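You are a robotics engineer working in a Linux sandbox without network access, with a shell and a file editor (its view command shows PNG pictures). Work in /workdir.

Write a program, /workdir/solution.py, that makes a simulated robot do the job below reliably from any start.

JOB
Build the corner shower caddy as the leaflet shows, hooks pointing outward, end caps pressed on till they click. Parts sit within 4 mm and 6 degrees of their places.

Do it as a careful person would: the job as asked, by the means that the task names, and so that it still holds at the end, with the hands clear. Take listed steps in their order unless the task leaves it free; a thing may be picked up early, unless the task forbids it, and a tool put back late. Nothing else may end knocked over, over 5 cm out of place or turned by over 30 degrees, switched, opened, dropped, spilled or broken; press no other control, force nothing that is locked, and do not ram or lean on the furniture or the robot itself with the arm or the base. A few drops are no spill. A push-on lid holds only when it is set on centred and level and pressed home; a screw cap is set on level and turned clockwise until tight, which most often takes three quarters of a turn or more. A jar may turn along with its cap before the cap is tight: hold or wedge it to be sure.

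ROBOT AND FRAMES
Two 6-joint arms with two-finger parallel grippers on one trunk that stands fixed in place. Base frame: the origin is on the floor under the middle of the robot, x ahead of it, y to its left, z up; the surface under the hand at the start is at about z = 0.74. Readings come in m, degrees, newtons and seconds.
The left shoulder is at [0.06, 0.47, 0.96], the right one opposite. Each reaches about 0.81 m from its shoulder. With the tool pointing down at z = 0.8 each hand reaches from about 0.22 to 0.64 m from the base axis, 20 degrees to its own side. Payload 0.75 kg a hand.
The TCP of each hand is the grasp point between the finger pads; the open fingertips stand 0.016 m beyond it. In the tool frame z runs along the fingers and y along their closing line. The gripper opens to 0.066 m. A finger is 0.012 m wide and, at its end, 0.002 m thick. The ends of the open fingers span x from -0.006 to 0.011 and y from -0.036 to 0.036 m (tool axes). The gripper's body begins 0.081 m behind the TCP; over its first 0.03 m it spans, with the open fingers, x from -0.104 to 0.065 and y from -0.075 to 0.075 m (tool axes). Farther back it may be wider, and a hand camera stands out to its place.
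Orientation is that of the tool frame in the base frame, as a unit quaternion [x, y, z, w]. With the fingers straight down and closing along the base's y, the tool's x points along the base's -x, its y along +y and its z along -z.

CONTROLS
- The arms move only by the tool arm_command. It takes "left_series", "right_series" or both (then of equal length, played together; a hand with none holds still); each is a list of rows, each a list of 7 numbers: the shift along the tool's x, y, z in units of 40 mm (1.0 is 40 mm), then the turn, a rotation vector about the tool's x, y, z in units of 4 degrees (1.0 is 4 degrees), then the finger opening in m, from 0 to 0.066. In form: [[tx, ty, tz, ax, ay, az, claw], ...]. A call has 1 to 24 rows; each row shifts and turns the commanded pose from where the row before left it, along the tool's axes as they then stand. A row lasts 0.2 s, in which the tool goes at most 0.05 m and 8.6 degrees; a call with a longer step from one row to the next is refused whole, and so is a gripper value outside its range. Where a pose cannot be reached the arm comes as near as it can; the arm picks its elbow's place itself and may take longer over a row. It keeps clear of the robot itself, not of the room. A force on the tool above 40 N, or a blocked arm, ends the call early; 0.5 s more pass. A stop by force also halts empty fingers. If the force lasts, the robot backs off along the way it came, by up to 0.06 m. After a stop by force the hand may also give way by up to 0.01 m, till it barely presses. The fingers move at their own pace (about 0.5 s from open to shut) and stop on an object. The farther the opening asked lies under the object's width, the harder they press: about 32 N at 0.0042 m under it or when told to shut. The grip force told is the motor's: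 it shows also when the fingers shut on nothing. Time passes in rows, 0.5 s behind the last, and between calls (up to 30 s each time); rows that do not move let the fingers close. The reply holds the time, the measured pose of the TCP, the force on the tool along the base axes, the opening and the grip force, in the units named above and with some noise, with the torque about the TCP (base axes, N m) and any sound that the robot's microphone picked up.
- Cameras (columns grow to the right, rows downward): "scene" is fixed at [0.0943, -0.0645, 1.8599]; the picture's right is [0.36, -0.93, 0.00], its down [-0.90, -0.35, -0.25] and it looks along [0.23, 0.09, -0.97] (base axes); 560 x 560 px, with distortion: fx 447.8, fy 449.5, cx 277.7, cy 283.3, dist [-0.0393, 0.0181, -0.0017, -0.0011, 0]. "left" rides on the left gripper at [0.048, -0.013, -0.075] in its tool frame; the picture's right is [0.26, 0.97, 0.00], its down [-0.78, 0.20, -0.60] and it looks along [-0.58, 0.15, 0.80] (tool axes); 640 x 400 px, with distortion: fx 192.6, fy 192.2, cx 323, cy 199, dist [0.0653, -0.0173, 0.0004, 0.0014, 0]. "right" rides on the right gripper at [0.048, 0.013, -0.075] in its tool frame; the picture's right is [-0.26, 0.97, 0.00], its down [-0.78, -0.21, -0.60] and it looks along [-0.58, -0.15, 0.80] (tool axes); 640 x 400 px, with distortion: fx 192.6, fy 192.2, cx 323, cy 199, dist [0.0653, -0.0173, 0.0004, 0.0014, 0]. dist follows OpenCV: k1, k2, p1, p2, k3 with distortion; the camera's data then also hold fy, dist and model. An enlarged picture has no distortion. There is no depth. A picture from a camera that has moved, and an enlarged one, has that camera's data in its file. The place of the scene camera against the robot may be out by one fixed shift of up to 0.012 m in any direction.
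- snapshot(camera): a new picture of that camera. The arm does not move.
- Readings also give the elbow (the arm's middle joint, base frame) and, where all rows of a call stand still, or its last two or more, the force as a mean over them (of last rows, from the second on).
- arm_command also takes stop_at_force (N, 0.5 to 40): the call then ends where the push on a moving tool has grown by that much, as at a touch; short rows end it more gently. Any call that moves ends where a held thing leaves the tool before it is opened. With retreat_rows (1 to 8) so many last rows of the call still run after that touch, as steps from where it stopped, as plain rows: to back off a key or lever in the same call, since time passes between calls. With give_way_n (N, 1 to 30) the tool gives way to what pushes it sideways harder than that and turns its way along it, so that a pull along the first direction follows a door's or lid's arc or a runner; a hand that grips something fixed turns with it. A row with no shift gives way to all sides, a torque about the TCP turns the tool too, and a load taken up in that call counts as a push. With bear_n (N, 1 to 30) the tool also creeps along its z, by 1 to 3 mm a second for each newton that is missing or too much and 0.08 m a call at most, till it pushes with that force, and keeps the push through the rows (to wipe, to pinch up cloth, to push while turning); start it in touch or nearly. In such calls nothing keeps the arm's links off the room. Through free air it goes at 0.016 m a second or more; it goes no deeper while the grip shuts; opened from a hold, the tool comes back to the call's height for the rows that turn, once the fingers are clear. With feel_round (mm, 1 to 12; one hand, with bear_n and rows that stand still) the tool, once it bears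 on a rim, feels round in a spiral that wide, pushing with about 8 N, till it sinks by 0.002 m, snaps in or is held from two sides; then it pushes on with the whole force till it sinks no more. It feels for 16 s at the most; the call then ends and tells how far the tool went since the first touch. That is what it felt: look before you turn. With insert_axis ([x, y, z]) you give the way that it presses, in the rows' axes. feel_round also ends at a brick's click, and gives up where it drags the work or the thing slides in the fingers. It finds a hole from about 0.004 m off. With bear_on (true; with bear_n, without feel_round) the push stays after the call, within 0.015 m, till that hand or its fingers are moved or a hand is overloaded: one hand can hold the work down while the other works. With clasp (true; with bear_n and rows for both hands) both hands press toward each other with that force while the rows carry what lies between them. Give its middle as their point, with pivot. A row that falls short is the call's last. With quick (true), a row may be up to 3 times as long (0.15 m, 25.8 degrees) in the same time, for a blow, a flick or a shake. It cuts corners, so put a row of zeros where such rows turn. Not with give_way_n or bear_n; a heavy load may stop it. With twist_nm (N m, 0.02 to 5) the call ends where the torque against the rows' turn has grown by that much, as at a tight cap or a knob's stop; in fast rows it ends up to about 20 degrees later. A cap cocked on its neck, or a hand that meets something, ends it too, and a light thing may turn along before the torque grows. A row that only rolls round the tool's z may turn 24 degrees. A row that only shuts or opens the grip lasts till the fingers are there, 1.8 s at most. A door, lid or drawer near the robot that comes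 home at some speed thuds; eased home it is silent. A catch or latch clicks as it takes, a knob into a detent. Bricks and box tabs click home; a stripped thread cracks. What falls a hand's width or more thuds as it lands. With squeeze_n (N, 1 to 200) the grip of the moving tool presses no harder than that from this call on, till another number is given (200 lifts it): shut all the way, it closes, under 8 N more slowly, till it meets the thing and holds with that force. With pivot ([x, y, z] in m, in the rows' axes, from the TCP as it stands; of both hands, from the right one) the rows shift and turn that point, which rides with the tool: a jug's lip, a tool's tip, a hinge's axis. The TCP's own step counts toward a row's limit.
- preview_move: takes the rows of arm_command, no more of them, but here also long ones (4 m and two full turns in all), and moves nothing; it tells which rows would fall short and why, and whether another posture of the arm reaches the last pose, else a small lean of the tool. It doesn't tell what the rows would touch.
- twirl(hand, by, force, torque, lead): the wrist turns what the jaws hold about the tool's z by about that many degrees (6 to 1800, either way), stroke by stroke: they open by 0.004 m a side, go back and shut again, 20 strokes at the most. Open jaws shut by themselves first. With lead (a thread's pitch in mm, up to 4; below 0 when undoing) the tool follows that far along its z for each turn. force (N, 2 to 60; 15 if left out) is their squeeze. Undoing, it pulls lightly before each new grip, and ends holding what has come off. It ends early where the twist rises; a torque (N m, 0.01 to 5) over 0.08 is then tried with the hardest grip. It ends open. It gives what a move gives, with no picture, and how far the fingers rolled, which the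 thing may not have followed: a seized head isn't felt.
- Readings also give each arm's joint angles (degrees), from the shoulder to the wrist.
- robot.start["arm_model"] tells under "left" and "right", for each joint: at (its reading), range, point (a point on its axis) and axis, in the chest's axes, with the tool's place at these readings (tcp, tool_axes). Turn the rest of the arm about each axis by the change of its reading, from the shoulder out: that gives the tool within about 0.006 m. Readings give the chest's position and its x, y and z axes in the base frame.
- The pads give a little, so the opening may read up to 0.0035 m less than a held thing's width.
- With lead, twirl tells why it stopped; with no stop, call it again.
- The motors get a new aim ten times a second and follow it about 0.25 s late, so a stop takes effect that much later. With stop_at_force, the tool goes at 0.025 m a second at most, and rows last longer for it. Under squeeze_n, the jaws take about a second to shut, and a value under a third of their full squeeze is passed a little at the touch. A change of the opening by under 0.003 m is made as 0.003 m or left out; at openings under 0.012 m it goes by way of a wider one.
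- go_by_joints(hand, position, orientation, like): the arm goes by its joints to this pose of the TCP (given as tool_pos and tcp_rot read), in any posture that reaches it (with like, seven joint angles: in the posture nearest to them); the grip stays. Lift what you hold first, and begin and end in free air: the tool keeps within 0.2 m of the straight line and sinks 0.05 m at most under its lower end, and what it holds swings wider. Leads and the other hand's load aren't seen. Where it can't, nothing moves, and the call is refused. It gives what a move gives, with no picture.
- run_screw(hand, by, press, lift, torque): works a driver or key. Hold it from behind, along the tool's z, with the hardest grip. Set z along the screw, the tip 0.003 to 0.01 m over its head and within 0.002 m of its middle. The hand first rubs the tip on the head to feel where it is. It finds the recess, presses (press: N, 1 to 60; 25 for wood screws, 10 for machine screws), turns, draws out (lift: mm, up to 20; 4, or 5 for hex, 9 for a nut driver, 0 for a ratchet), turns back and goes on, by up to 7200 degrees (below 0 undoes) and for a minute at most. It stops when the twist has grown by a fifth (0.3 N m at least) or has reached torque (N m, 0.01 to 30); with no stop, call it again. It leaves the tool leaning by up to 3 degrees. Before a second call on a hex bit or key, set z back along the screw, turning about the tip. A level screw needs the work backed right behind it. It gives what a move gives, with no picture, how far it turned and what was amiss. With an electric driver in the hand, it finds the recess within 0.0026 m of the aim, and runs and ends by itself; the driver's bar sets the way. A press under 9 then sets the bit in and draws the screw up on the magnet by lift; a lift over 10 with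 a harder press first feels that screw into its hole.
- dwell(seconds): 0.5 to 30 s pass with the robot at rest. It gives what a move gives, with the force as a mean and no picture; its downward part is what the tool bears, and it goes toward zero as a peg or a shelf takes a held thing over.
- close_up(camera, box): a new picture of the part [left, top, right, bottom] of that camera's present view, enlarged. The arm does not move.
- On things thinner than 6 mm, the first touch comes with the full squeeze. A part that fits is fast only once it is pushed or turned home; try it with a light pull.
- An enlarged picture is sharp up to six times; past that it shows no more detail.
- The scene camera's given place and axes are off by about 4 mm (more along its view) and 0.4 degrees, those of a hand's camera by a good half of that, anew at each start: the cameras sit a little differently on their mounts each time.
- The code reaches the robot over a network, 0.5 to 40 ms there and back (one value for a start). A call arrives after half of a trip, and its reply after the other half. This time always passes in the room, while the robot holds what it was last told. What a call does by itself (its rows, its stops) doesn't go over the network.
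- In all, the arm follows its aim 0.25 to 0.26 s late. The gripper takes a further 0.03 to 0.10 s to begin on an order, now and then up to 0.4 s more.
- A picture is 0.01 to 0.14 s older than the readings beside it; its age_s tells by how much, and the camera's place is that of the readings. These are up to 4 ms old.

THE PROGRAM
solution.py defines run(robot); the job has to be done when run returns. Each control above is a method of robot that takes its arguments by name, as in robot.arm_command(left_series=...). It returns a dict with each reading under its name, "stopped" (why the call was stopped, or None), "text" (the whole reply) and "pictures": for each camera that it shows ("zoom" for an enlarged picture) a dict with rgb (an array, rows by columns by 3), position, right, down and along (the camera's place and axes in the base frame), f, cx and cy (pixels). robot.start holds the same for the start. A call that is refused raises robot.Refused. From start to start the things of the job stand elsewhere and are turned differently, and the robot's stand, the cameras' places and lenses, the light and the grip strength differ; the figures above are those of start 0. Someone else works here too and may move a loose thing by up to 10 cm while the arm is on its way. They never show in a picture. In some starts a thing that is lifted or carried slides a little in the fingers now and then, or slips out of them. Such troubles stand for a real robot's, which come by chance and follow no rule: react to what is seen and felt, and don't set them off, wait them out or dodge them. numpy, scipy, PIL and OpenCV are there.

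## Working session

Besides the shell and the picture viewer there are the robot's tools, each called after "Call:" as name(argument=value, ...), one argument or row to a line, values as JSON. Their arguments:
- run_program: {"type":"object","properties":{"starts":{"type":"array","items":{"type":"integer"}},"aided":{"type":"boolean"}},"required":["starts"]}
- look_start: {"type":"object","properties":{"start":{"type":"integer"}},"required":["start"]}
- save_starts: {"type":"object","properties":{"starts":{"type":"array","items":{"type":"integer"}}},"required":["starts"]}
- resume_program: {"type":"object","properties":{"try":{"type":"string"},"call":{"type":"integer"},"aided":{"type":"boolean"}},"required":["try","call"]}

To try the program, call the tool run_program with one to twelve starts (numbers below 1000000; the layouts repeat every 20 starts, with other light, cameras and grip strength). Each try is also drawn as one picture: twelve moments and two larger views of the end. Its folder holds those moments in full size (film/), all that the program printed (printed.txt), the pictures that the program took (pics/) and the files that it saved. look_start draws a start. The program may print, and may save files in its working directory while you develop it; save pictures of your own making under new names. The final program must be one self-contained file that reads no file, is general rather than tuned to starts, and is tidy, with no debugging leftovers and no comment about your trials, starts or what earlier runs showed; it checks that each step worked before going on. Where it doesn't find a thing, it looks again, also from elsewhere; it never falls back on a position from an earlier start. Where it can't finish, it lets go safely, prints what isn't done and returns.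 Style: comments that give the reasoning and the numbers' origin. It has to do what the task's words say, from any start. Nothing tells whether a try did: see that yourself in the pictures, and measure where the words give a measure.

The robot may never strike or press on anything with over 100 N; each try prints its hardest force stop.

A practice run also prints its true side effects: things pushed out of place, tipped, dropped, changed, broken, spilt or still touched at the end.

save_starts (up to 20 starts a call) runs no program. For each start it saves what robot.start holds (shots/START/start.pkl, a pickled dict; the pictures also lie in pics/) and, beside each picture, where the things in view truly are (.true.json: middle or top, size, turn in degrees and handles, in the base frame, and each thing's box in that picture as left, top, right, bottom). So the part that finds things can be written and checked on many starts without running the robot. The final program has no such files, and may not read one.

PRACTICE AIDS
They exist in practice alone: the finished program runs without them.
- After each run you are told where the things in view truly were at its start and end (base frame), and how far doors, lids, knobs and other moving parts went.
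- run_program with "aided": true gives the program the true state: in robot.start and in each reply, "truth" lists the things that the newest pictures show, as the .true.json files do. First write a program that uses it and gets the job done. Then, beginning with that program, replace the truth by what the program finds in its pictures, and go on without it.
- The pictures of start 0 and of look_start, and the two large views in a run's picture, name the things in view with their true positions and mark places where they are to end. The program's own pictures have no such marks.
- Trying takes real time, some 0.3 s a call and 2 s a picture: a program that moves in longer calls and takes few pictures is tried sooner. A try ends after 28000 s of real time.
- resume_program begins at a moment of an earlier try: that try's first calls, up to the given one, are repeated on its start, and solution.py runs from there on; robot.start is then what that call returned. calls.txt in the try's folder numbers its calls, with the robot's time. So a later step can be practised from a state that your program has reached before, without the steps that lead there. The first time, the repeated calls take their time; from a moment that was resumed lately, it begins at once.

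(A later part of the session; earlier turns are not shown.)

Call:
run_program(
  starts=[0,1,2,4,5,6],
  aided=true,
)

```text
start 0: the program ran to its end; ended at 651 s after 372 calls; force stops 0; side effects: none; picture: runs/021_start0/film.png
truly, at the start (base frame, m): caddy base middle [0.503, -0.004, 0.753], turned -91.0 degrees; hook shelf middle [0.46, 0.277, 0.75], turned -91.0 degrees; soap shelf middle [0.468, -0.336, 0.75], turned -93.0 degrees; long leg middle [0.32, 0.445, 0.812], turned -93.0 degrees; short leg middle [0.317, 0.395, 0.797], turned -93.0 degrees; long leg middle [0.311, 0.295, 0.812], turned -93.0 degrees; short leg middle [0.314, 0.345, 0.797], turned -93.0 degrees; long leg middle [0.308, 0.246, 0.812], turned -93.0 degrees; short leg middle [0.305, 0.196, 0.797], turned -93.0 degrees; flannel hook middle [0.289, -0.371, 0.777], turned -95.0 degrees; flannel hook middle [0.283, -0.43, 0.777], turned -95.0 degrees; drip pan middle [0.329, 0.098, 0.751], turned -6.0 degrees; soap pan middle [0.286, -0.013, 0.75], turned 5.0 degrees; drain grid middle [0.338, -0.107, 0.752], turned 17.0 degrees; rose soap middle [0.274, -0.19, 0.75], turned 5.0 degrees; brush pot middle [0.322, -0.279, 0.775], turned -80.0 degrees
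truly, at the end (base frame, m): caddy base middle [0.39, 0.002, 0.753], turned -91.0 degrees; hook shelf middle [0.378, 0.003, 0.868], turned -91.0 degrees; soap shelf middle [0.468, -0.336, 0.75], turned -93.0 degrees; long leg middle [0.351, -0.1, 0.812], turned -74.0 degrees; short leg middle [0.316, 0.395, 0.797], turned -93.0 degrees; long leg middle [0.355, 0.106, 0.812], turned -75.0 degrees; short leg middle [0.313, 0.346, 0.797], turned -93.0 degrees; long leg middle [0.459, 0.001, 0.812], turned 164.0 degrees; short leg middle [0.304, 0.196, 0.797], turned -93.0 degrees; flannel hook middle [0.285, 0.063, 0.847], turned -108.0 degrees; flannel hook middle [0.283, -0.054, 0.847], turned -75.0 degrees; drip pan middle [0.362, 0.003, 0.757], turned -90.0 degrees; soap pan middle [0.513, -0.183, 0.75], turned -30.0 degrees; drain grid middle [0.459, -0.505, 0.752], turned -62.0 degrees; rose soap middle [0.274, -0.19, 0.75], turned 5.0 degrees; brush pot middle [0.322, -0.279, 0.775], turned -80.0 degrees

start 1: the program ran to its end; ended at 646 s after 375 calls; force stops 0; side effects: none; picture: runs/021_start1/film.png
truly, at the start (base frame, m): caddy base middle [0.604, -0.019, 0.753], turned -102.0 degrees; hook shelf middle [0.618, 0.31, 0.75], turned -91.0 degrees; soap shelf middle [0.628, -0.339, 0.75], turned -99.0 degrees; long leg middle [0.424, 0.401, 0.812], turned -100.0 degrees; short leg middle [0.416, 0.352, 0.797], turned -100.0 degrees; long leg middle [0.399, 0.253, 0.812], turned -100.0 degrees; short leg middle [0.408, 0.302, 0.797], turned -100.0 degrees; long leg middle [0.391, 0.204, 0.812], turned -100.0 degrees; short leg middle [0.383, 0.155, 0.797], turned -100.0 degrees; flannel hook middle [0.423, -0.44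, 0.777], turned -100.0 degrees; flannel hook middle [0.412, -0.499, 0.777], turned -100.0 degrees; drip pan middle [0.402, 0.06, 0.751], turned -8.0 degrees; soap pan middle [0.383, -0.031, 0.75], turned 5.0 degrees; drain grid middle [0.365, -0.112, 0.752], turned 7.0 degrees; rose soap middle [0.427, -0.198, 0.75], turned 9.0 degrees; brush pot middle [0.472, -0.292, 0.775], turned -104.0 degrees
truly, at the end (base frame, m): caddy base middle [0.419, -0.024, 0.753], turned -91.0 degrees; hook shelf middle [0.409, -0.024, 0.868], turned -91.0 degrees; soap shelf middle [0.628, -0.339, 0.75], turned -99.0 degrees; long leg middle [0.382, -0.126, 0.812], turned -70.0 degrees; short leg middle [0.416, 0.352, 0.797], turned -100.0 degrees; long leg middle [0.384, 0.079, 0.812], turned -62.0 degrees; short leg middle [0.407, 0.303, 0.797], turned -100.0 degrees; long leg middle [0.488, -0.025, 0.812], turned 145.0 degrees; short leg middle [0.382, 0.155, 0.797], turned -100.0 degrees; flannel hook middle [0.316, 0.036, 0.847], turned -107.0 degrees; flannel hook middle [0.314, -0.082, 0.847], turned -74.0 degrees; drip pan middle [0.391, -0.024, 0.757], turned -91.0 degrees; soap pan middle [0.427, -0.613, 0.75], turned -89.0 degrees; drain grid middle [0.481, -0.201, 0.752], turned 90.0 degrees; rose soap middle [0.397, -0.252, 0.75], turned -29.0 degrees; brush pot middle [0.472, -0.292, 0.775], turned -104.0 degrees

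start 2: the program ran to its end; ended at 1303 s after 821 calls; force stops 0; side effects: none; picture: runs/021_start2/film.png
truly, at the start (base frame, m): caddy base middle [0.605, -0.026, 0.753], turned -97.0 degrees; hook shelf middle [0.628, 0.281, 0.75], turned -110.0 degrees; soap shelf middle [0.599, -0.36, 0.75], turned -77.0 degrees; long leg middle [0.403, 0.447, 0.812], turned -84.0 degrees; short leg middle [0.409, 0.398, 0.797], turned -84.0 degrees; long leg middle [0.42, 0.298, 0.812], turned -84.0 degrees; short leg middle [0.414, 0.348, 0.797], turned -84.0 degrees; long leg middle [0.425, 0.248, 0.812], turned -84.0 degrees; short leg middle [0.43, 0.199, 0.797], turned -84.0 degrees; flannel hook middle [0.416, -0.403, 0.777], turned -77.0 degrees; flannel hook middle [0.429, -0.462, 0.777], turned -77.0 degrees; drip pan middle [0.381, 0.088, 0.751], turned 20.0 degrees; soap pan middle [0.363, -0.055, 0.75], turned -10.0 degrees; drain grid middle [0.444, -0.166, 0.752], turned 20.0 degrees; rose soap middle [0.355, -0.197, 0.75], turned -7.0 degrees; brush pot middle [0.367, -0.272, 0.775], turned -107.0 degrees
truly, at the end (base frame, m): caddy base middle [0.407, -0.002, 0.753], turned -92.0 degrees; hook shelf middle [0.402, -0.002, 0.86], turned -91.0 degrees; soap shelf middle [0.407, -0.002, 0.938], turned -92.0 degrees; long leg middle [0.37, -0.104, 0.812], turned -61.0 degrees; short leg middle [0.37, -0.103, 0.905], turned -47.0 degrees; long leg middle [0.376, 0.101, 0.812], turned -75.0 degrees; short leg middle [0.376, 0.101, 0.905], turned 180.0 degrees; long leg middle [0.476, -0.004, 0.812], turned -48.0 degrees; short leg middle [0.476, -0.004, 0.905], turned -33.0 degrees; flannel hook middle [0.308, 0.059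, 0.859], turned -108.0 degrees; flannel hook middle [0.305, -0.059, 0.859], turned -74.0 degrees; drip pan middle [0.378, -0.002, 0.757], turned -91.0 degrees; soap pan middle [0.366, -0.001, 0.942], turned 88.0 degrees; drain grid middle [0.367, -0.004, 0.949], turned 89.0 degrees; rose soap middle [0.367, -0.003, 0.971], turned 89.0 degrees; brush pot middle [0.427, -0.002, 0.967], turned -1.0 degrees

start 4: the program ran to its end; ended at 1212 s after 780 calls; force stops 0; side effects: none; picture: runs/021_start4/film.png
truly, at the start (base frame, m): caddy base middle [0.61, -0.056, 0.753], turned -89.0 degrees; hook shelf middle [0.562, 0.247, 0.75], turned -86.0 degrees; soap shelf middle [0.606, -0.366, 0.75], turned -84.0 degrees; long leg middle [0.389, 0.382, 0.812], turned -86.0 degrees; short leg middle [0.392, 0.332, 0.797], turned -86.0 degrees; long leg middle [0.398, 0.232, 0.812], turned -86.0 degrees; short leg middle [0.395, 0.282, 0.797], turned -86.0 degrees; long leg middle [0.401, 0.182, 0.812], turned -86.0 degrees; short leg middle [0.404, 0.132, 0.797], turned -86.0 degrees; flannel hook middle [0.393, -0.413, 0.777], turned -86.0 degrees; flannel hook middle [0.396, -0.473, 0.777], turned -86.0 degrees; drip pan middle [0.398, 0.052, 0.751], turned 1.0 degrees; soap pan middle [0.371, -0.031, 0.75], turned 12.0 degrees; drain grid middle [0.405, -0.116, 0.752], turned -6.0 degrees; rose soap middle [0.437, -0.19, 0.75], turned -8.0 degrees; brush pot middle [0.356, -0.287, 0.775], turned -82.0 degrees
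truly, at the end (base frame, m): caddy base middle [0.409, -0.054, 0.753], turned -91.0 degrees; hook shelf middle [0.404, -0.054, 0.86], turned -91.0 degrees; soap shelf middle [0.409, -0.054, 0.938], turned -91.0 degrees; long leg middle [0.373, -0.156, 0.812], turned -62.0 degrees; short leg middle [0.373, -0.156, 0.905], turned -45.0 degrees; long leg middle [0.377, 0.049, 0.812], turned -62.0 degrees; short leg middle [0.377, 0.049, 0.905], turned 164.0 degrees; long leg middle [0.478, -0.055, 0.812], turned -149.0 degrees; short leg middle [0.477, -0.055, 0.905], turned -15.0 degrees; flannel hook middle [0.309, 0.006, 0.859], turned -108.0 degrees; flannel hook middle [0.307, -0.111, 0.859], turned -74.0 degrees; drip pan middle [0.379, -0.054, 0.757], turned -91.0 degrees; soap pan middle [0.368, -0.053, 0.942], turned 89.0 degrees; drain grid middle [0.367, -0.053, 0.949], turned -92.0 degrees; rose soap middle [0.367, -0.051, 0.971], turned -92.0 degrees; brush pot middle [0.429, -0.053, 0.967], turned -143.0 degrees

start 5: the program ran to its end; ended at 687 s after 395 calls; force stops 1, the hardest at 49 N; side effects: cc cap0 on the floor; cc cap1 on the floor; cc cap2 on the floor; cc hook0 is still touched; picture: runs/021_start5/film.png
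truly, at the start (base frame, m): caddy base middle [0.607, -0.011, 0.753], turned -83.0 degrees; hook shelf middle [0.561, 0.307, 0.75], turned -99.0 degrees; soap shelf middle [0.587, -0.374, 0.75], turned -95.0 degrees; long leg middle [0.364, 0.417, 0.812], turned -85.0 degrees; short leg middle [0.368, 0.367, 0.797], turned -85.0 degrees; long leg middle [0.377, 0.267, 0.812], turned -85.0 degrees; short leg middle [0.372, 0.317, 0.797], turned -85.0 degrees; long leg middle [0.381, 0.217, 0.812], turned -85.0 degrees; short leg middle [0.385, 0.168, 0.797], turned -85.0 degrees; flannel hook middle [0.39, -0.38, 0.777], turned -79.0 degrees; flannel hook middle [0.402, -0.439, 0.777], turned -79.0 degrees; drip pan middle [0.376, 0.081, 0.751], turned -8.0 degrees; soap pan middle [0.397, -0.01, 0.75], turned -7.0 degrees; drain grid middle [0.362, -0.111, 0.752], turned 13.0 degrees; rose soap middle [0.35, -0.195, 0.75], turned -18.0 degrees; brush pot middle [0.405, -0.266, 0.775], turned -87.0 degrees
truly, at the end (base frame, m): caddy base middle [0.403, -0.017, 0.753], turned -89.0 degrees; hook shelf middle [0.39, -0.017, 0.868], turned -89.0 degrees; soap shelf middle [0.587, -0.374, 0.75], turned -95.0 degrees; long leg middle [0.367, -0.12, 0.813], turned -65.0 degrees; short leg middle [0.366, 0.367, 0.797], turned -85.0 degrees; long leg middle [0.364, 0.085, 0.813], turned -89.0 degrees; short leg middle [0.37, 0.318, 0.797], turned -85.0 degrees; long leg middle [0.472, -0.016, 0.812], turned -43.0 degrees; short leg middle [0.383, 0.168, 0.797], turned -85.0 degrees; flannel hook middle [0.325, -0.339, 0.983], turned -63.0 degrees; flannel hook middle [0.389, -0.283, 0.777], turned -31.0 degrees; drip pan middle [0.374, -0.018, 0.757], turned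 -89.0 degrees; soap pan middle [0.382, -0.615, 0.75], turned 29.0 degrees; drain grid middle [0.443, -0.536, 0.752], turned -61.0 degrees; rose soap middle [0.471, -0.199, 0.75], turned -31.0 degrees; brush pot middle [0.431, -0.236, 0.775], turned -87.0 degrees

start 6: the program ran to its end; ended at 1114 s after 714 calls; force stops 0; side effects: none; picture: runs/021_start6/film.png
truly, at the start (base frame, m): caddy base middle [0.614, -0.029, 0.753], turned -84.0 degrees; hook shelf middle [0.578, 0.289, 0.75], turned -64.0 degrees; soap shelf middle [0.598, -0.367, 0.75], turned -97.0 degrees; long leg middle [0.357, 0.426, 0.812], turned -83.0 degrees; short leg middle [0.363, 0.376, 0.797], turned -83.0 degrees; long leg middle [0.375, 0.277, 0.812], turned -83.0 degrees; short leg middle [0.369, 0.327, 0.797], turned -83.0 degrees; long leg middle [0.381, 0.227, 0.812], turned -83.0 degrees; short leg middle [0.387, 0.178, 0.797], turned -83.0 degrees; flannel hook middle [0.416, -0.428, 0.777], turned -101.0 degrees; flannel hook middle [0.404, -0.486, 0.777], turned -101.0 degrees; drip pan middle [0.39, 0.073, 0.751], turned -12.0 degrees; soap pan middle [0.422, -0.012, 0.75], turned 2.0 degrees; drain grid middle [0.409, -0.097, 0.752], turned -16.0 degrees; rose soap middle [0.434, -0.168, 0.75], turned 3.0 degrees; brush pot middle [0.439, -0.273, 0.775], turned -65.0 degrees
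truly, at the end (base frame, m): caddy base middle [0.414, 0.0, 0.753], turned -91.0 degrees; hook shelf middle [0.409, 0.0, 0.86], turned -91.0 degrees; soap shelf middle [0.414, 0.0, 0.938], turned -91.0 degrees; long leg middle [0.379, -0.102, 0.812], turned -62.0 degrees; short leg middle [0.379, -0.102, 0.905], turned -46.0 degrees; long leg middle [0.381, 0.103, 0.812], turned -75.0 degrees; short leg middle [0.381, 0.103, 0.905], turned -179.0 degrees; long leg middle [0.483, -0.001, 0.812], turned -45.0 degrees; short leg middle [0.483, 0.0, 0.905], turned -16.0 degrees; flannel hook middle [0.314, 0.06, 0.859], turned -108.0 degrees; flannel hook middle [0.312, -0.057, 0.859], turned -74.0 degrees; drip pan middle [0.385, -0.001, 0.757], turned -90.0 degrees; soap pan middle [0.372, 0.0, 0.942], turned 89.0 degrees; drain grid middle [0.371, 0.0, 0.949], turned 88.0 degrees; rose soap middle [0.37, 0.001, 0.971], turned 87.0 degrees; brush pot middle [0.435, 0.0, 0.967], turned -107.0 degrees
```

```bash
cd /workdir; sort -n /tmp/mem.txt | tail -1; grep ':' /tmp/mem.txt | sed -n '3p;8p'; for s in 0 1 2 4 5 6; do echo "== $s"; grep -E "MISHAP|PRINT|END|TEXT|CLICK" runs/021_start$s/log.txt | sed 's/  */ /g' | cut -c1-130; done
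```

```text
1407
: 3.74, 1.68, 0.80
: 0.87, 1.29, 0.90
== 0
100 222 MISHAP the base is not where it was
351 553 MISHAP the hook does not sit right
356 568 MISHAP the base is not where it should be
359 583 MISHAP the base is not where it should be
362 597 MISHAP the base is not where it should be
364 609 MISHAP the base is not where it should be
366 625 MISHAP the base is not where it should be
368 636 MISHAP the base is not where it should be
370 648 MISHAP the base is not where it should be
372 654 PRINT Not done: hook, short leg, short leg, short leg, soap shelf, end cap, end cap, end cap, soap pan, brush pot, drain g
372 654 END; waited 413.39
== 1
355 539 MISHAP the hook does not sit right
360 555 MISHAP the base is not where it should be
363 568 MISHAP the base is not where it should be
365 581 MISHAP the base is not where it should be
367 593 MISHAP the base is not where it should be
369 606 MISHAP the base is not where it should be
371 619 MISHAP the base is not where it should be
373 635 MISHAP the base is not where it should be
375 641 PRINT Not done: hook, short leg, short leg, short leg, soap shelf, end cap, end cap, end cap, soap pan, brush pot, drain g
375 641 END; waited 428.24
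== 2
297 450 TEXT ['stopped in row 6 (left hand): the held thing left the tool; the commanded pose is now the measured one']
297 450 MISHAP the left arm stopped in row 6 (left hand): the held thing left the tool; the commanded pose is now the measured one
621 926 TEXT ['heard: snap']
660 1012 TEXT ['heard: snap']
665 1027 MISHAP no free way for the left arm
701 1089 TEXT ['heard: snap']
821 1282 PRINT The caddy is built.
821 1282 END; waited 1045.49
== 4
103 198 MISHAP the base is not where it was
486 742 TEXT ['heard: snap']
517 803 TEXT ['heard: snap']
522 814 MISHAP no free way for the left arm
552 871 TEXT ['heard: snap']
616 968 MISHAP the drain grid lies awkwardly in the fingers
617 969 MISHAP the drain grid lies awkwardly in the fingers
618 970 MISHAP the drain grid lies awkwardly in the fingers
681 1067 MISHAP the soap does not sit right
716 1121 MISHAP the soap does not sit right
744 1167 MISHAP the soap does not sit right
780 1229 PRINT The caddy is built.
780 1229 END; waited 957.32
== 5
 76 181 MISHAP the drain grid is not where it was
332 538 MISHAP the hook does not go in
348 692 MISHAP the hook does not go in
349 721 MISHAP the hook lies awkwardly in the fingers
353 773 TEXT ['heard: thud, thud']
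355 779 TEXT ['heard: thud, thud, thud, thud']
361 793 TEXT ['stops so far: 1, the hardest at 49 N', 'stopped in row 6 (right hand): the force on the tool passed its limit at 49
361 793 MISHAP the right arm stopped in row 6 (right hand): the force on the tool passed its limit at 49 N (the readings are from 
362 796 TEXT ['stops so far: 1, the hardest at 49 N']
363 798 TEXT ['stops so far: 1, the hardest at 49 N']
364 802 TEXT ['stops so far: 1, the hardest at 49 N']
364 802 MISHAP the hook lies awkwardly in the fingers
365 804 TEXT ['stops so far: 1, the hardest at 49 N']
365 804 MISHAP the hook lies awkwardly in the fingers
366 807 TEXT ['stops so far: 1, the hardest at 49 N']
367 812 TEXT ['stops so far: 1, the hardest at 49 N']
368 823 TEXT ['stops so far: 1, the hardest at 49 N']
369 828 TEXT ['stops so far: 1, the hardest at 49 N']
371 832 TEXT ['stops so far: 1, the hardest at 49 N']
372 834 TEXT ['stops so far: 1, the hardest at 49 N']
373 835 TEXT ['stops so far: 1, the hardest at 49 N']
374 837 TEXT ['stops so far: 1, the hardest at 49 N']
375 838 TEXT ['stops so far: 1, the hardest at 49 N']
377 843 TEXT ['stops so far: 1, the hardest at 49 N']
378 844 TEXT ['stops so far: 1, the hardest at 49 N']
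379 846 TEXT ['stops so far: 1, the hardest at 49 N']
380 847 TEXT ['stops so far: 1, the hardest at 49 N']
381 848 TEXT ['stops so far: 1, the hardest at 49 N']
382 849 TEXT ['stops so far: 1, the hardest at 49 N']
383 850 TEXT ['stops so far: 1, the hardest at 49 N']
384 851 TEXT ['stops so far: 1, the hardest at 49 N']
385 853 TEXT ['stops so far: 1, the hardest at 49 N']
386 855 TEXT ['stops so far: 1, the hardest at 49 N']
388 864 MISHAP the base is not where it should be
389 869 TEXT ['stops so far: 1, the hardest at 49 N']
390 870 TEXT ['stops so far: 1, the hardest at 49 N']
391 871 TEXT ['stops so far: 1, the hardest at 49 N']
393 879 MISHAP the base is not where it should be
394 885 TEXT ['stops so far: 1, the hardest at 49 N']
395 887 TEXT ['stops so far: 1, the hardest at 49 N']
395 887 PRINT Not done: hook, hook, short leg, short leg, short leg, soap shelf, end cap, end cap, end cap, soap pan, brush pot, d
395 887 END; waited 671.87
== 6
519 741 TEXT ['heard: snap']
551 807 TEXT ['heard: snap']
556 819 MISHAP no free way for the left arm
588 876 TEXT ['heard: snap']
714 1082 PRINT The caddy is built.
714 1082 END; waited 878.32
```

```bash
cd /workdir && ./lg.sh 021_start0 265 345 | grep -v -E "choose|at grasp|width [0-9.]+ [0-9]" | sed 's/grip \[.*//' | head -70
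```

```text
270 439 look hover hook shelf [0.89 0.89] rest [0.52 0.77]
270 439 truth hook shelf [-3.91 0.03 -0.25] yaw -0.12 tilt 0.14 0
270 439 hover [0.56 1.27 0.15 0.04] 
271 441 lower 24.0 [-0.1 -0.74 23.8 ] [1.5, -1.5, 3.4]
272 442 lower 21.0 [-0.45 -0.84 20.19] [2.1, -2.4, 3.9]
273 443 lower 15.5 [-0.29 -0.79 14.89] [1.6, -1.6, 2.7]
274 444 lower 10.0 [ 0.2 -1.54 10.68] [1.6, -1.8, 3.2]
275 446 lower 4.5 [-0.25 -0.99 4.48] [0.8, -1.7, 2.9]
276 447 lower -1.0 [ 0.16 -1.9 0.87] [1.0, -1.6, 5.8]
277 448 lower -2.0 [ 0.36 -1.91 0.68] [2.1, -2.8, 7.2]
282 454 look check hook shelf [0.87 0.91] rest [0.75 0.75]
282 454 truth hook shelf [-4.69 -0.25 0.45] yaw 0.15 tilt 0.01 0
282 454 CHECK hook shelf [0.16 0.43 0.04 0.32]
282 454 FIT hook
285 459 look pick hook [0.84] rest [0.82]
285 459 truth hook [-4.73 0.5 0.58] yaw -0.17 tilt 2.05 2
294 472 look hover hook [0.73 0.85] rest [0.88 0.85]
294 472 truth hook [-4.49 -0.11 0.45] yaw -1.21 tilt 2.99 2
294 472 hover [ 9.44 16.68 2.99 2.35] 
302 482 look hover hook [0.78 0.84] rest [0.86 0.85]
302 482 truth hook [-5.23 0.13 -0.01] yaw -0.69 tilt 0.14 1
302 482 hover [ 0.75 19.59 0.12 0.16] 
305 485 look hover hook [0.76 0.85] rest [0.83 0.82]
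305 485 truth hook [-4.74 0.28 0.01] yaw -1.0 tilt 0.31 1
305 485 hover [0.51 0.58 0.33 0.13] 
306 486 lower 14.0 [ 0.72 -0.26 13.58] [2.1, 2.6, 3.0]
307 488 lower 11.0 [-0.69 -0.08 9.1 ] [-2.5, -3.9, 2.7]
308 488 lower 5.5 [-0.94 -0.16 4.4 ] [1.1, 2.7, 3.7]
309 489 lower 0.0 [-0.71 0.34 -1.39] [1.5, 4.9, 3.5]
310 491 lower -2.0 [-0.71 0.34 -1.88] [0.1, -0.8, 3.9]
315 496 look check hook [0.83 0.92] rest [0.81 0.8 ]
315 496 truth hook [-4.28 0.22 -0.61] yaw -0.15 tilt 3.87 4
315 496 CHECK hook [1.31 0.1 3.84 0.26]
315 496 FIT hook
318 502 look pick hook [0.86] rest [0.75]
318 502 truth hook [-4.28 0.88 0.27] yaw -0.68 tilt 2.72 3
326 513 look hover hook [0.73 0.85] rest [0.89 0.76]
326 513 truth hook [-4.63 -0.13 -0.02] yaw 1.06 tilt 1.47 2
326 513 hover [ 4.04 18.91 1.42 0.08] 
332 519 look hover hook [0.74 0.86] rest [0.89 0.75]
332 519 truth hook [-4.11 -0.24 -0.57] yaw 1.43 tilt 0.21 1
332 520 hover [ 0.81 18.04 0.27 0.31] 
339 529 look hover hook [0.77 0.87] rest [0.89 0.76]
339 529 truth hook [-4.9 0.07 -0.27] yaw 0.95 tilt 0.07 1
339 529 hover [0.5 0.64 0.04 0.14] 
340 530 lower 14.0 [ 0.64 0.14 14.97] [1.7, 2.7, 3.2]
341 531 lower 11.0 [ 0.35 0.16 12.79] [1.3, 1.1, 4.8]
342 532 lower 5.5 [-0.84 0.29 7.41] [1.0, 2.9, 5.5]
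343 534 lower 0.0 [-5.26 2.24 3.85] [1.2, 3.9, 8.7]
344 535 lower -2.0 [-4.38 1.83 -0.53] [-1.1, -0.9, 4.1]
```

```bash
cd /workdir && f(){ ./lg.sh $1 $2 $3 | grep -v -E "at grasp|width [0-9.]+ [0-9]" | sed 's/grip \[.*//' ; }; f 021_start0 345 356; echo; f 021_start1 335 355 | grep -E "hover|lower|CHECK|truth"; echo;  f 021_start5 283 361 | cut -c1-100 | head -70; ls runs/021_start5/v | awk -F_ '$1+0>295' | grep jpg | tr '\n' ' '
```

```text
349 544 look check hook [0.28 0.53] rest [0.46 0.57]
349 544 truth hook [-1.49 0.74 3.4 ] yaw -2.4 tilt 4.93 15
351 553 look check hook [0.79 0.81] rest [0.5 0.49]
351 553 truth hook [-4.82 -1.25 -1.05] yaw -0.07 tilt 15.11 15
351 553 CHECK hook [ 5.32 10.53 15.02 1.62]
351 553 MISHAP the hook does not sit right
352 555 REVIEW
356 568 look check base [0.58 0.61] rest [0.39 0.4 ]
356 568 truth base [-5.04 0.67 -0. ] yaw -1.32 tilt 0.02 0
356 568 MISHAP the base is not where it should be

335 508 look hover hook [0.74 0.85] rest [0.92 0.76]
335 508 truth hook [ 5.7 -4.13 -0.27] yaw 0.28 tilt 4.94 5
335 508 hover [ 3.24 15.35 5.01 0.27] 
339 513 look hover hook [0.8 0.86] rest [0.92 0.62]
339 513 truth hook [ 4.86 -4.11 0.33] yaw 0.32 tilt 0.21 1
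339 513 hover [ 0.27 18.78 0.25 0.26] 
343 517 look hover hook [0.81 0.85] rest [0.92 0.67]
343 517 truth hook [ 5.41 -3.91 -0.36] yaw 0.13 tilt 0.12 1
343 517 hover [0.64 0.15 0.13 0.09] 
344 518 lower 14.0 [-1.02 0.23 15.26] [-0.4, -0.9, 0.9]
345 519 lower 11.0 [-0.86 0.77 11.66] [1.5, 2.2, 3.9]
346 520 lower 5.5 [-0.91 1.1 7.17] [1.0, 0.3, 4.7]
347 522 lower 0.0 [-2.99 2.35 3.66] [-3.5, -2.6, 7.7]
348 523 lower -2.0 [-3.06 3.02 3.07] [-1.0, 0.0, 9.3]
353 531 truth hook [ 7.33 -2.76 4.15] yaw -0.44 tilt 4.22 15
355 539 truth hook [ 5.43 -3.74 0.52] yaw -0.08 tilt 15.14 15
355 539 CHECK hook [ 3.53 9.11 15.14 1.1 ]

283 430 lower 7.5 [-0.15 -0.07 7.78] [1.6, -2.9, 3.8]
284 431 lower 2.0 [-0.03 -0.34 3.3 ] [1.6, -2.8, 3.4]
285 432 lower -2.0 [ 0.09 -0.75 0.11] [-0.4, 0.9, 5.2]
290 438 look check long leg [0.93 0.93] rest [0.89 0.74]
290 438 truth long leg [2.21 6.49 0.48] yaw 0.0 tilt 0.08 0
290 438 CHECK long leg [0.47 0.21 0.1 0. ]
290 438 FIT hook shelf
290 438 choose hook shelf 3.59 ('left', (-55, 32, 45, 20))
293 443 look pick hook shelf [0.86] rest [0.68]
293 443 truth hook shelf [-0.17 7.39 0.16] yaw 0.05 tilt 0.14 0
301 455 look hover hook shelf [0.91 0.91] rest [0.12 0.71]
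301 455 truth hook shelf [2.06 6.44 0.48] yaw 0.27 tilt 1.39 1
301 455 hover [ 3.32 16.45 1.43 1.15] 
305 460 look hover hook shelf [0.91 0.9 ] rest [0.52 0.75]
305 460 truth hook shelf [1.47 6.89 0.42] yaw 0.02 tilt 0.16 0
305 460 hover [0.56 0.27 0.16 0.2 ] 
306 461 lower 24.0 [ 0.3 -0.7 23.91] [1.8, -2.2, 3.4]
307 462 lower 21.0 [ 0.45 -0.62 20.91] [1.8, -1.4, 3.6]
308 463 lower 15.5 [ 0.12 -0.73 15.14] [1.4, -1.1, 2.8]
309 465 lower 10.0 [ 0.14 -0.76 10.15] [2.7, -1.7, 2.6]
310 466 lower 4.5 [-0.15 -0.7 4.67] [1.1, -1.7, 3.5]
311 467 lower -1.0 [ 0.14 -0.82 1.37] [2.3, -2.6, 4.5]
312 469 lower -2.0 [ 0.48 -1.16 0.86] [0.2, -1.6, 4.6]
317 474 look check hook shelf [0.9 0.92] rest [0.67 0.77]
317 474 truth hook shelf [2.03 6.75 0.59] yaw 0.55 tilt 0.03 0
317 475 CHECK hook shelf [0.58 0.42 0.02 0.4 ]
317 475 FIT hook
317 475 choose hook 7.02 ('right', (0, -4, 90, 10))
320 480 look pick hook [0.85] rest [0.79]
320 480 truth hook [ 4.98 6.07 -0.08] yaw 0.44 tilt 2.14 2
328 508 look hover hook [0.58 0.88] rest [0.63 0.39]
328 508 truth hook [ 1.1 5.85 -0.33] yaw 0.18 tilt 3.78 4
330 523 look hover hook [0.62 0.86] rest [0.65 0.37]
330 523 truth hook [ 1.6 6.43 -0.17] yaw 0.41 tilt 3.82 4
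332 538 look hover hook [0.62 0.87] rest [0.65 0.37]
332 538 truth hook [ 1.62 6.49 -0.25] yaw 0.29 tilt 3.92 4
332 538 MISHAP the hook does not go in
333 550 FIT hook
336 564 look hover hook [0.7 0.85] rest [0.63 0.42]
336 564 truth hook [ 2.1 5.61 -0.02] yaw 0.79 tilt 2.21 2
336 564 hover [ 5.44 13.23 2.12 1.73] 
344 633 look hover hook [0.7 0.86] rest [0.3 0.25]
344 633 truth hook [ 1.99 6.78 -0.34] yaw 0.24 tilt 18.84 18
346 664 look hover hook [0.67 0.93] rest [0.26 0.26]
346 664 truth hook [ 2.72 5.88 -0.41] yaw 0.07 tilt 19.47 19
348 692 look hover hook [0.67 0.89] rest [0.27 0.28]
348 692 truth hook [ 2.54 5.88 -0.56] yaw 0.37 tilt 19.71 19
348 692 MISHAP the hook does not go in
349 721 FIT hook
349 721 MISHAP the hook lies awkwardly in the fingers
353 773 TEXT ['heard: thud, thud']
354 775 look hover hook [0.7] rest [0.54]
354 775 truth hook [ 1.49 -0.24 -5.11] yaw -4.43 tilt 12.12 26
354 775 hover [11.91 11.56 12.12 5.43] 
355 779 TEXT ['heard: thud, thud, thud, thud']
357 782 lower 1 [4.55 4.95 8.03] [-1.2, -0.5, 15.4]
359 786 look hover hook [0.83] rest [0.65]
359 786 truth hook [4.27 3.57 0.31] yaw 0.63 tilt 8.3 8
359 786 hover [ 3.01 42.65 8.3 4.63] 
361 793 TEXT ['stops so far: 1, the hardest at 49 N', 'stopped in row 6 (right hand): the force on t
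361 793 MISHAP the right arm stopped in row 6 (right hand): the force on the tool passed its limit a
0301a_hover_hook_shelf.jpg 0301b_hover_hook_shelf.jpg 0305a_hover_hook_shelf.jpg 0305b_hover_hook_shelf.jpg 0317a_check_hook_shelf.jpg 0317b_check_hook_shelf.jpg 0320a_pick_hook.jpg 0328a_hover_hook.jpg 0328b_hover_hook.jpg 0330a_hover_hook.jpg 0330b_hover_hook.jpg 0332a_hover_hook.jpg 0332b_hover_hook.jpg 0336a_hover_hook.jpg 0336b_hover_hook.jpg 0344a_hover_hook.jpg 0344b_hover_hook.jpg 0346a_hover_hook.jpg 0346b_hover_hook.jpg 0348a_hover_hook.jpg 0348b_hover_hook.jpg 0354a_hover_hook.jpg 0359a_hover_hook.jpg 0370a_hover_hook.jpg 0376a_hover_hook.jpg 0388a_check_base.jpg 0388b_check_base.jpg 0393a_check_base.jpg 0393b_check_base.jpg 
```

```bash
cd /workdir/runs && python3 ../mont.py /tmp/m.jpg 3 0.8 021_start5/v/0328a* 021_start5/v/0328b* 021_start5/v/0344a* 021_start0/v/0339a* 021_start0/v/0339b* 021_start0/v/0351a* 021_start0/v/0351b* 021_start0/v/0356a* 021_start0/v/0356b*
```

```text
(no output)
```

View /tmp/m.jpg

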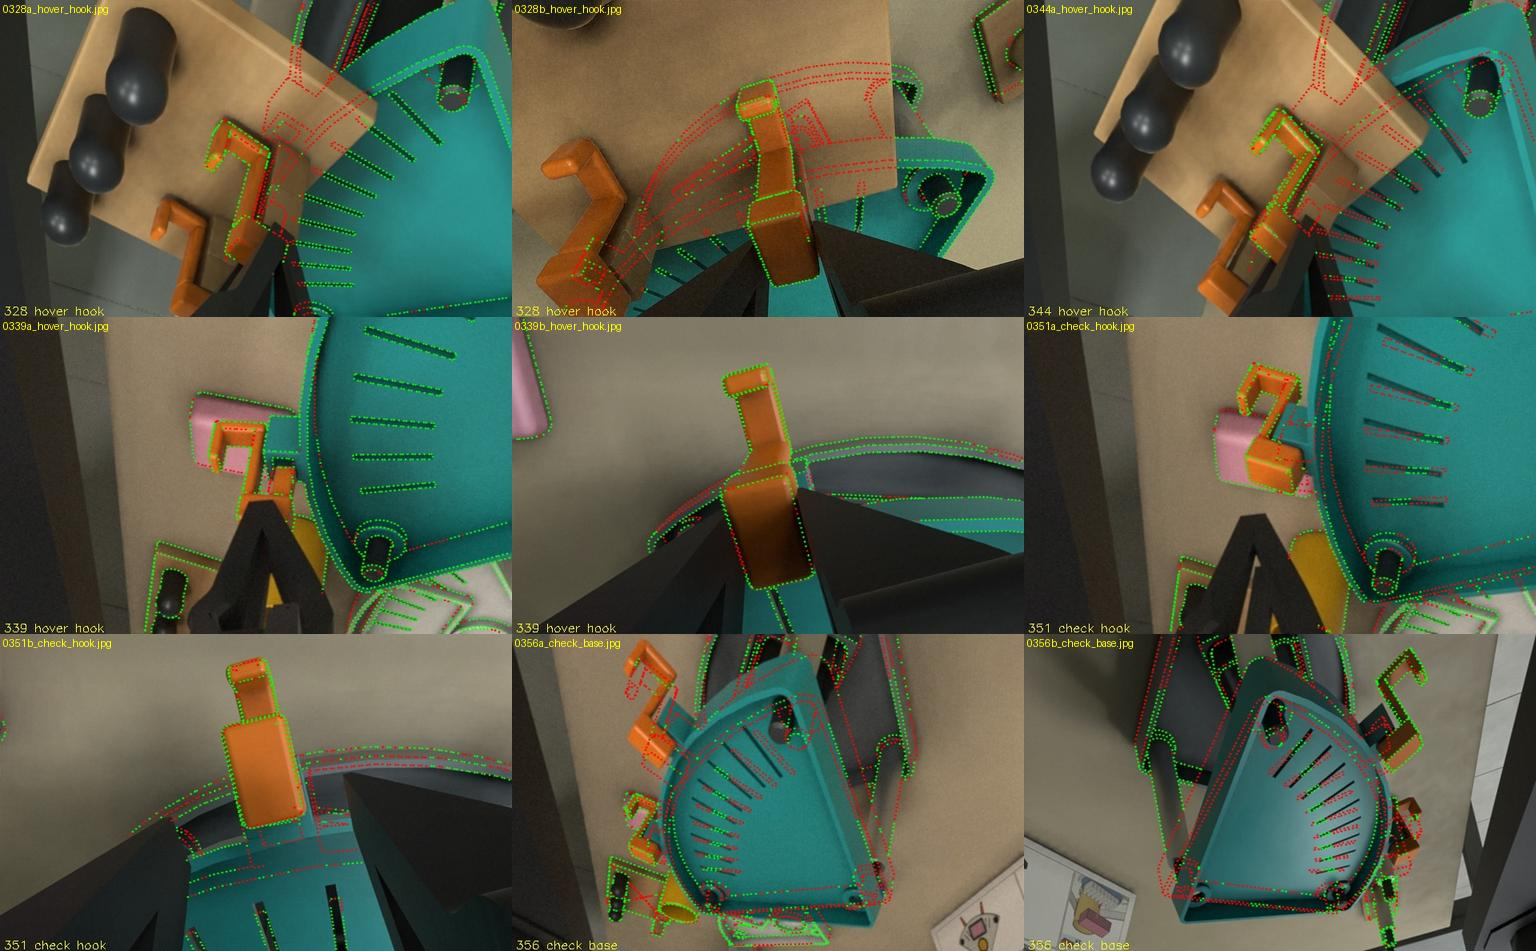

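```bash
cd /workdir && cat > /tmp/a.py <<'E'
exec(open('/workdir/dev/why.py').read())
for st in (0,1,2,4,6):
    seen=set()
    for fn in sorted(glob.glob(f'/workdir/runs/021_start{st}/v/*step.pkl')):
        if not 280<int(fn[-13:-9])<520: continue
        b,f=m.dev.unsnap(fn,None)
        for k in (5,6):
            p=f.places[k]
            if p.thing and k not in seen:
                seen.add(k);print(st,k,to_vector(inv(p.T)@p.thing.T)/spread(1,1,1,1),'shelf tilt',round(tilt_of(b.hook_shelf.T),2))
        if len(seen)==2: break
E
OMP_NUM_THREADS=1 python3 /tmp/a.py; cat dev/seq.py | head -30; python3 dev/seq.py 021_start5 320-326; grep -E "^32[0-5] " runs/021_start5/log.txt | grep -E "grasp|width"; for s in 1 2 4 6; do awk '/FIT hook$/{p=1} /FIT short/{p=0} p&&/lower/{printf "%s %s %s %s %s %s| ", $4,$5,$6,$7,$8,$NF} p&&/CHECK/{print ""}' runs/021_start$s/log.txt | sed 's/\[-*[0-9.]*,//g'; done
```

```text
0 5 [-0.16 -1.3  -0.1   3.83  0.18 -0.26] shelf tilt 0.03
1 5 [ 0.31 -1.31  0.01  3.99 -0.11 -0.62] shelf tilt 0.06
2 5 [ 0.31 -1.25 -0.06  3.74  0.2   0.  ] shelf tilt 0.13
2 6 [ 0.46 -1.44  0.14  3.99  0.61  0.51] shelf tilt 0.08
4 5 [-0.19 -1.27  0.07  3.66  0.68  0.57] shelf tilt 0.22
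4 6 [ 0.22 -1.29  0.18  3.81  1.03  0.93] shelf tilt 0.11
6 5 [ 0.13 -1.27 -0.04  3.86  0.16 -0.24] shelf tilt 0.1
6 6 [-0.1  -0.81 -0.    1.38  0.71  0.22] shelf tilt 0.1
import os,sys
os.environ['OMP_NUM_THREADS']='1'
sys.path.insert(0,'/workdir/dev')
import harness,numpy as np,glob
m=harness.load()
class F: start=harness.pickle.load(open('/workdir/shots/0/start.pkl','rb'))
def seq(run):
    run=glob.glob('/workdir/runs/'+run+'*')[0];C=harness.calls(run);b=m.Bench(F);out=[]
    for arm in b.arms: arm.read(C[0][3]);arm.sent=arm.hand.anchor
    for n,name,kw,r in C:
        if name=='arm_command':
            side=list(kw)[0].split('_')[0];arm=getattr(b,side);arm.read(r);aims=[]
            for row in kw[side+'_series']:
                arm.sent=arm.sent@m.from_vector(np.r_[np.array(row[:3])*.04,np.array(row[3:6])*4*m.DEG]);aims.append(arm.solve(arm.sent))
            out.append((n,side,np.array(aims),arm.q,arm.hand.anchor,r))
            if r['stopped']: arm.sent=arm.hand.anchor
    return out
if __name__=='__main__':
  S=seq(sys.argv[1])
  for rng in sys.argv[2:]:
    a,z=map(int,rng.split('-'))
    for n,side,aims,q,T,r in S:
        if a<=n<=z: print(n,side[0],len(aims),'lag',aims[-1]-q,'swing',(aims[-1]-aims[min(1,len(aims)-1)]).round(1),(T[:3,3]*1000).round(1),r['t'])
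    print()
321 r 6 lag [-0.18  0.53  0.21 -1.6   0.02  0.81] swing [-1.1  3.8  1.1 -1.1 -3.1 -1.3] [ 408.8 -376.9  821.8] 513.4
322 r 6 lag [-0.27  0.57 -0.03 -1.27  0.26  0.76] swing [-1.1  3.8  1.1 -1.1 -3.1 -1.3] [ 403.6 -375.3  816.4] 515.3
323 r 3 lag [-0.04  0.55  0.25 -1.67 -0.14  1.27] swing [ 0.   0.6  0.1 -0.1 -0.7  0. ] [ 404.2 -374.1  802.3] 516.4
324 r 2 lag [-0.02  0.53  0.22 -1.62  0.02  1.26] swing [0. 0. 0. 0. 0. 0.] [ 404.5 -374.2  802.2] 517.5
325 r 6 lag [ 0.05 -0.92 -0.57 -1.39  0.21  1.17] swing [ 0.1 -2.8 -0.8  0.5  3.6 -0.2] [ 402.4 -374.3  827.6] 519.2
326 r 24 lag [-0.16 -0.69  1.19 -0.01 -1.03  0.26] swing [ 50.7  45.  -90.6  -9.5  57.2  76.2] [319.5  36.4 934.7] 525.2

323  482   at grasp [0.19 0.73 0.41]
324  484   width 15.4 14 [0.54 0.61 0.3 ] 30.9
14.0 [ 1.32 0.02 13.95] 5.0]| 11.0 [-0.12 0.79 11.35]  5.2]| 5.5 [-0.47 1.05 5.87]  3.4]| 0.0 [-0.94 0.96 0.48]  3.8]| -2.0 [-0.72 1.4 -0.38]  4.3]| 
14.0 [-1.02 0.23 15.26]  0.9]| 11.0 [-0.86 0.77 11.66]  3.9]| 5.5 [-0.91 1.1 7.17]  4.7]| 0.0 [-2.99 2.35 3.66]  7.7]| -2.0 [-3.06 3.02 3.07]  9.3]| 
14.0 [-0.45 0.34 13.12]  2.4]| 11.0 [-1.29 -0.8 9.88]  3.5]| 5.5 [-0.78 -0.37 6.68]  5.0]| 0.0 [-0.91 -1.28 0.46]  3.3]| -2.0 [-1.63 -0.53 -1.46]  3.3]| 
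14.0 [-1.2 -0.61 11.7 ] 0.7]| 11.0 [-0.58 0.21 10.11]  2.0]| 5.5 [-0.05 1.14 6.12]  4.3]| 0.0 [-0.58 0.86 1.31]  5.3]| -2.0 [-0.4 1.21 -0.4 ] 4.4]| 
14.0 [ 0.19 1. 14.59] 3.3]| 11.0 [-0.54 0.66 10. ] 0.9]| 5.5 [-0.88 0.46 5.37]  2.9]| 0.0 [-0.78 0.87 -0.7 ] 3.8]| -2.0 [-1.08 0.81 -2.23]  5.2]| 
14.0 [-0.1 1.13 14.43]  4.7]| 11.0 [-0.71 0.75 10.99]  3.5]| 5.5 [-0.71 0.82 5.77]  3.6]| 0.0 [-0.77 0.98 0.42]  3.6]| -2.0 [-0.44 1.29 -1.72]  4.3]| 
14.0 [-0.13 -0.6 13.64]  4.3]| 11.0 [-1.56 -0.96 7.94]  3.1]| 5.5 [-1.59 -0.71 4.56]  3.7]| 0.0 [-1.08 -0.21 -0.43]  3.9]| -2.0 [-1.07 0.05 -1.31]  4.2]| 
14.0 [-0.53 0.16 12.07]  2.9]| 11.0 [-0.69 0.5 8.99]  4.8]| 5.5 [-0.43 0.45 4.11]  4.0]| 0.0 [-0.1 0.25 -0.38]  3.7]| -2.0 [-0.53 0.45 -2.27]  4.7]| 
```

```bash
cd /workdir && grep -E "^ *52[23] " runs/021_start4/log.txt | cut -c1-150; grep -h travel runs/021_start4/log.txt | awk '$1>480 && $1<522' | cut -c1-150;  ./lg.sh 021_start4 604 780 | grep -E "choose|CHECK|lower|hover \[|MISHAP|spot|REVIEW|review" | sed 's/ grip/ g/' | cut -c1-120 | awk '$1<690 || $1>770' ; grep -h " width .* 3.1 " runs/021*/log.txt | awk '{printf "%s ",$4}'
```

```text
522  810    match ['end cap'] [0.92]
522  811   look check end cap [0.92 0.95] rest [0.91 0.76]
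522  811   CHECK end cap [0.38 0.48 0.51 0.  ]
522  811 FIT end cap
522  814  choose end cap 6.14 ('right', (0, 0, 0, 20))
522  814   travel left [0.37 0.06 1.16] room 2.42 via 1.19 1.18 [-39.  10.  70. -40.  69.  52.]
522  814 MISHAP no free way for the left arm
523  816 REVIEW
523  816   travel right [ 0.35 -0.26  1.09] room 25.0 via 1.05 1.11 [ 12. -16. 112.  51.  69. -74.]
491  751   travel left [0.34 0.26 1.16] room 25.0 via 1.19 1.18 [-13. -19. 102. -47.  77.  67.]
492  753   travel right [ 0.34 -0.45  0.82] room 25.0 via 1.03 0.84 [ -16.   13.  131.   39.   55. -131.]
501  764   travel right [0.38 0.05 1.  ] room 25.0 via 0.98 1.02 [ 54.  32.  59.  14.  62. -18.]
607 957 CHECK brush pot [0.9 0.8 0.21 0. ]
607 957 choose drain grid 10.05 ('right', (-14, 0, 0, 40))
616 968 MISHAP the drain grid lies awkwardly in the fingers
617 969 MISHAP the drain grid lies awkwardly in the fingers
618 970 MISHAP the drain grid lies awkwardly in the fingers
622 979 hover [ 5.57 16. 1.34 0.15] g [ 1.1 -0.18 -1.45 0.18 -0.04 -0.15] width 44.9
625 982 lower 1 [-1.58 0.21 0.52] [-1.5, 1.7, 3.7]
626 983 lower -2 [-0.71 -0.01 -1.3 ] [-5.6, 2.2, 6.6]
629 985 REVIEW
633 991 review drip pan [0.] [0.]
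633 991 review long leg [0.93] [34.]
633 991 review long leg [0.] [0.]
633 991 review long leg [0.] [0.]
633 991 review hook shelf [0.81] [586.6]
633 991 review hook [0.91] [146.6]
633 991 review hook [0.89] [132.4]
633 991 review short leg [0.91] [24.6]
633 991 review short leg [1.] [11.]
633 991 review short leg [0.97] [12.6]
633 991 review soap shelf [0.89] [1411.]
633 991 review end cap [0.97] [66.]
633 991 review end cap [0.97] [74.]
633 991 review end cap [1.] [72.]
633 991 review soap pan [0.89] [315.8]
633 991 review brush pot [0.94] [265.]
633 991 choose drain grid 10.81 ('right', (-24, 0, 0, 30))
645 1011 hover [ 4.59 17.68 2.37 1.19] g [-2.26 0.19 0.29 0.95 -0.06 0.58] width 44.9
649 1017 hover [0.53 0.12 0.33 0.27] g [-2.22 0.27 0.16 0.87 -0.06 0.43] width 44.9
650 1018 lower 18 [ 0.23 0.11 17.58] [1.2, 1.5, 3.1]
651 1019 lower 15 [-0.54 -0.48 14.64] [1.9, -0.1, 2.5]
652 1020 lower 9.5 [-0.16 0.33 9.88] [1.1, -0.6, 3.2]
653 1020 lower 5.0 [-0.62 -0.1 5.44] [1.0, 0.5, 3.9]
658 1030 CHECK drain grid [1.32 1.77 0.03 0.76]
658 1031 choose soap 9.23 ('right', (-16, 0, 0, 30))
669 1049 hover [ 3.42 11.71 2.81 0.86] g [ 1.4 0.19 2.31 -0.01 -3.21 -0.57] width 38.9
673 1054 hover [1.16 0.99 0.49 0.34] g [ 0.8 0.14 3.58 -0.06 -3.73 -0.68] width 38.9
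675 1057 lower 1 [0.49 0.27 1.39] [0.3, -0.1, 3.9]
676 1059 lower -2 [0.93 0.63 0.18] [1.3, 1.3, 4.7]
681 1067 CHECK soap [3.31 2.66 5.39 0.86]
681 1067 MISHAP the soap does not sit right
682 1068 REVIEW
686 1073 review drip pan [0.] [0.]
686 1073 review long leg [0.97] [34.4]
686 1073 review long leg [0.] [0.]
686 1073 review long leg [0.] [0.]
686 1073 review hook shelf [0.78] [517.]
686 1073 review hook [0.95] [139.4]
686 1073 review hook [0.95] [87.6]
686 1073 review short leg [0.93] [25.2]
686 1073 review short leg [0.95] [8.4]
686 1073 review short leg [1.] [5.2]
686 1073 review soap shelf [0.89] [1446.4]
686 1073 review end cap [0.97] [67.]
686 1073 review end cap [0.9] [68.]
686 1073 review end cap [0.99] [65.4]
686 1073 review soap pan [0.76] [283.]
686 1073 review brush pot [0.95] [280.]
686 1073 review drain grid [0.86] [404.2]
686 1073 choose soap 9.07 ('right', (-16, 0, 0, 40))
774 1220 CHECK soap [1.35 0.64 0.09 0.13]
774 1220 REVIEW
778 1225 review drip pan [0.] [0.]
778 1225 review long leg [0.88] [33.]
778 1225 review long leg [0.] [0.]
778 1225 review long leg [0.] [0.]
778 1225 review hook shelf [0.78] [531.2]
778 1225 review hook [0.94] [141.6]
778 1225 review hook [0.91] [88.]
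778 1225 review short leg [0.9] [24.6]
778 1225 review short leg [0.96] [10.6]
778 1225 review short leg [1.] [4.6]
778 1225 review soap shelf [0.88] [1418.2]
778 1225 review end cap [0.96] [67.]
778 1225 review end cap [0.97] [63.]
778 1225 review end cap [1.] [65.8]
778 1225 review soap pan [0.8] [283.]
778 1225 review brush pot [0.96] [276.]
778 1225 review drain grid [0.87] [416.]
778 1225 review soap [0.61] [131.]
2.7 2.4 2.8 2.4 2.7 2.4 2.4 2.4 2.4 2.8 2.3 2.3 2.6 2.6 2.4 2.8 2.8 2.4 2.4 
```

```bash
cd /workdir && ./lg.sh 021_start2 294 345 | grep -v -E "truth|review" | cut -c1-120 | head -30; cd runs; python3 ../mont.py /tmp/m.jpg 3 0.8 021_start4/v/06{5,6}*check_drain* $(ls 021_start4/v/067*hover_soap* | tail -2) $(ls 021_start4/v/068*check_soap* | head -2)
```

```text
295 446 at grasp [-2.38 0.16 -0.76]
296 448 width 2.4 3.1 [-2.29 0.14 -1.18] 25.2
297 450 TEXT ['stopped in row 6 (left hand): the held thing left the tool; the commanded pose is now the measured one']
297 450 MISHAP the left arm stopped in row 6 (left hand): the held thing left the tool; the commanded pose is now the me
301 456 CONFIRM hook shelf 0.96 [0.55 0.33 0.74] 0
301 456 REVIEW
305 461 look check base [0.81 0.68] rest [0.83 0.87]
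305 461 FIT hook shelf
305 461 choose hook shelf 5.14 ('left', (-55, 32, 45, 30))
309 467 look pick hook shelf [0.88] rest [0.3]
316 472 at grasp [-0.21 2.02 -0.99]
317 473 width 2.4 3.1 [ 0.24 1.48 -1.09] 25.9
322 484 look hover hook shelf [0.91 0.9 ] rest [0.33 0.72]
322 484 hover [2.56 9.98 2. 0.91] grip [ 1.24 1.04 -2.34 -1.77 0.49 -0.91] width 2.4
330 498 look hover hook shelf [0.89 0.9 ] rest [0.75 0.73]
330 498 hover [2.33 2.3 0.4 0.1 ] grip [ 3.49 1.09 0.9 -2.11 0.55 -0.73] width 2.4
335 506 look hover hook shelf [0.9 0.9] rest [0.65 0.74]
335 506 hover [0.73 0.32 0.13 0.06] grip [ 3.53 1.1 0.96 -2.08 0.62 -0.65] width 2.4
336 507 lower 24.0 [-0.52 -0.55 24.11] [0.1, 0.4, 1.9]
337 508 lower 21.0 [-0.65 -0.62 21.77] [0.9, -1.0, 2.8]
338 509 lower 15.5 [-0.99 -0.16 16.16] [0.1, -1.5, 3.1]
339 510 lower 10.0 [-0.77 -0.58 10.33] [0.4, -1.2, 3.8]
340 511 lower 4.5 [-0.37 -1.2 4.66] [0.7, -1.0, 2.8]
341 512 lower -1.0 [ 0.1 -1.84 0.81] [0.4, -0.3, 4.9]
342 513 lower -2.0 [ 0.02 -2.08 0.89] [1.9, -1.2, 5.9]Traceback (most recent call last):
  File "/workdir/runs/../mont.py", line 15, in <module>
    mont(sys.argv[4:],sys.argv[1],int(sys.argv[2]),float(sys.argv[3]))
    ~~~~^^^^^^^^^^^^^^^^^^^^^^^^^^^^^^^^^^^^^^^^^^^^^^^^^^^^^^^^^^^^^^
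  File "/workdir/runs/../mont.py", line 4, in mont
    ims=[Image.open(f).convert('RGB') for f in files]
         ~~~~~~~~~~^^^
    fp = builtins.open(filename, "rb")
FileNotFoundError: [Errno 2] No such file or directory: '021_start4/v/066*check_drain*'
```

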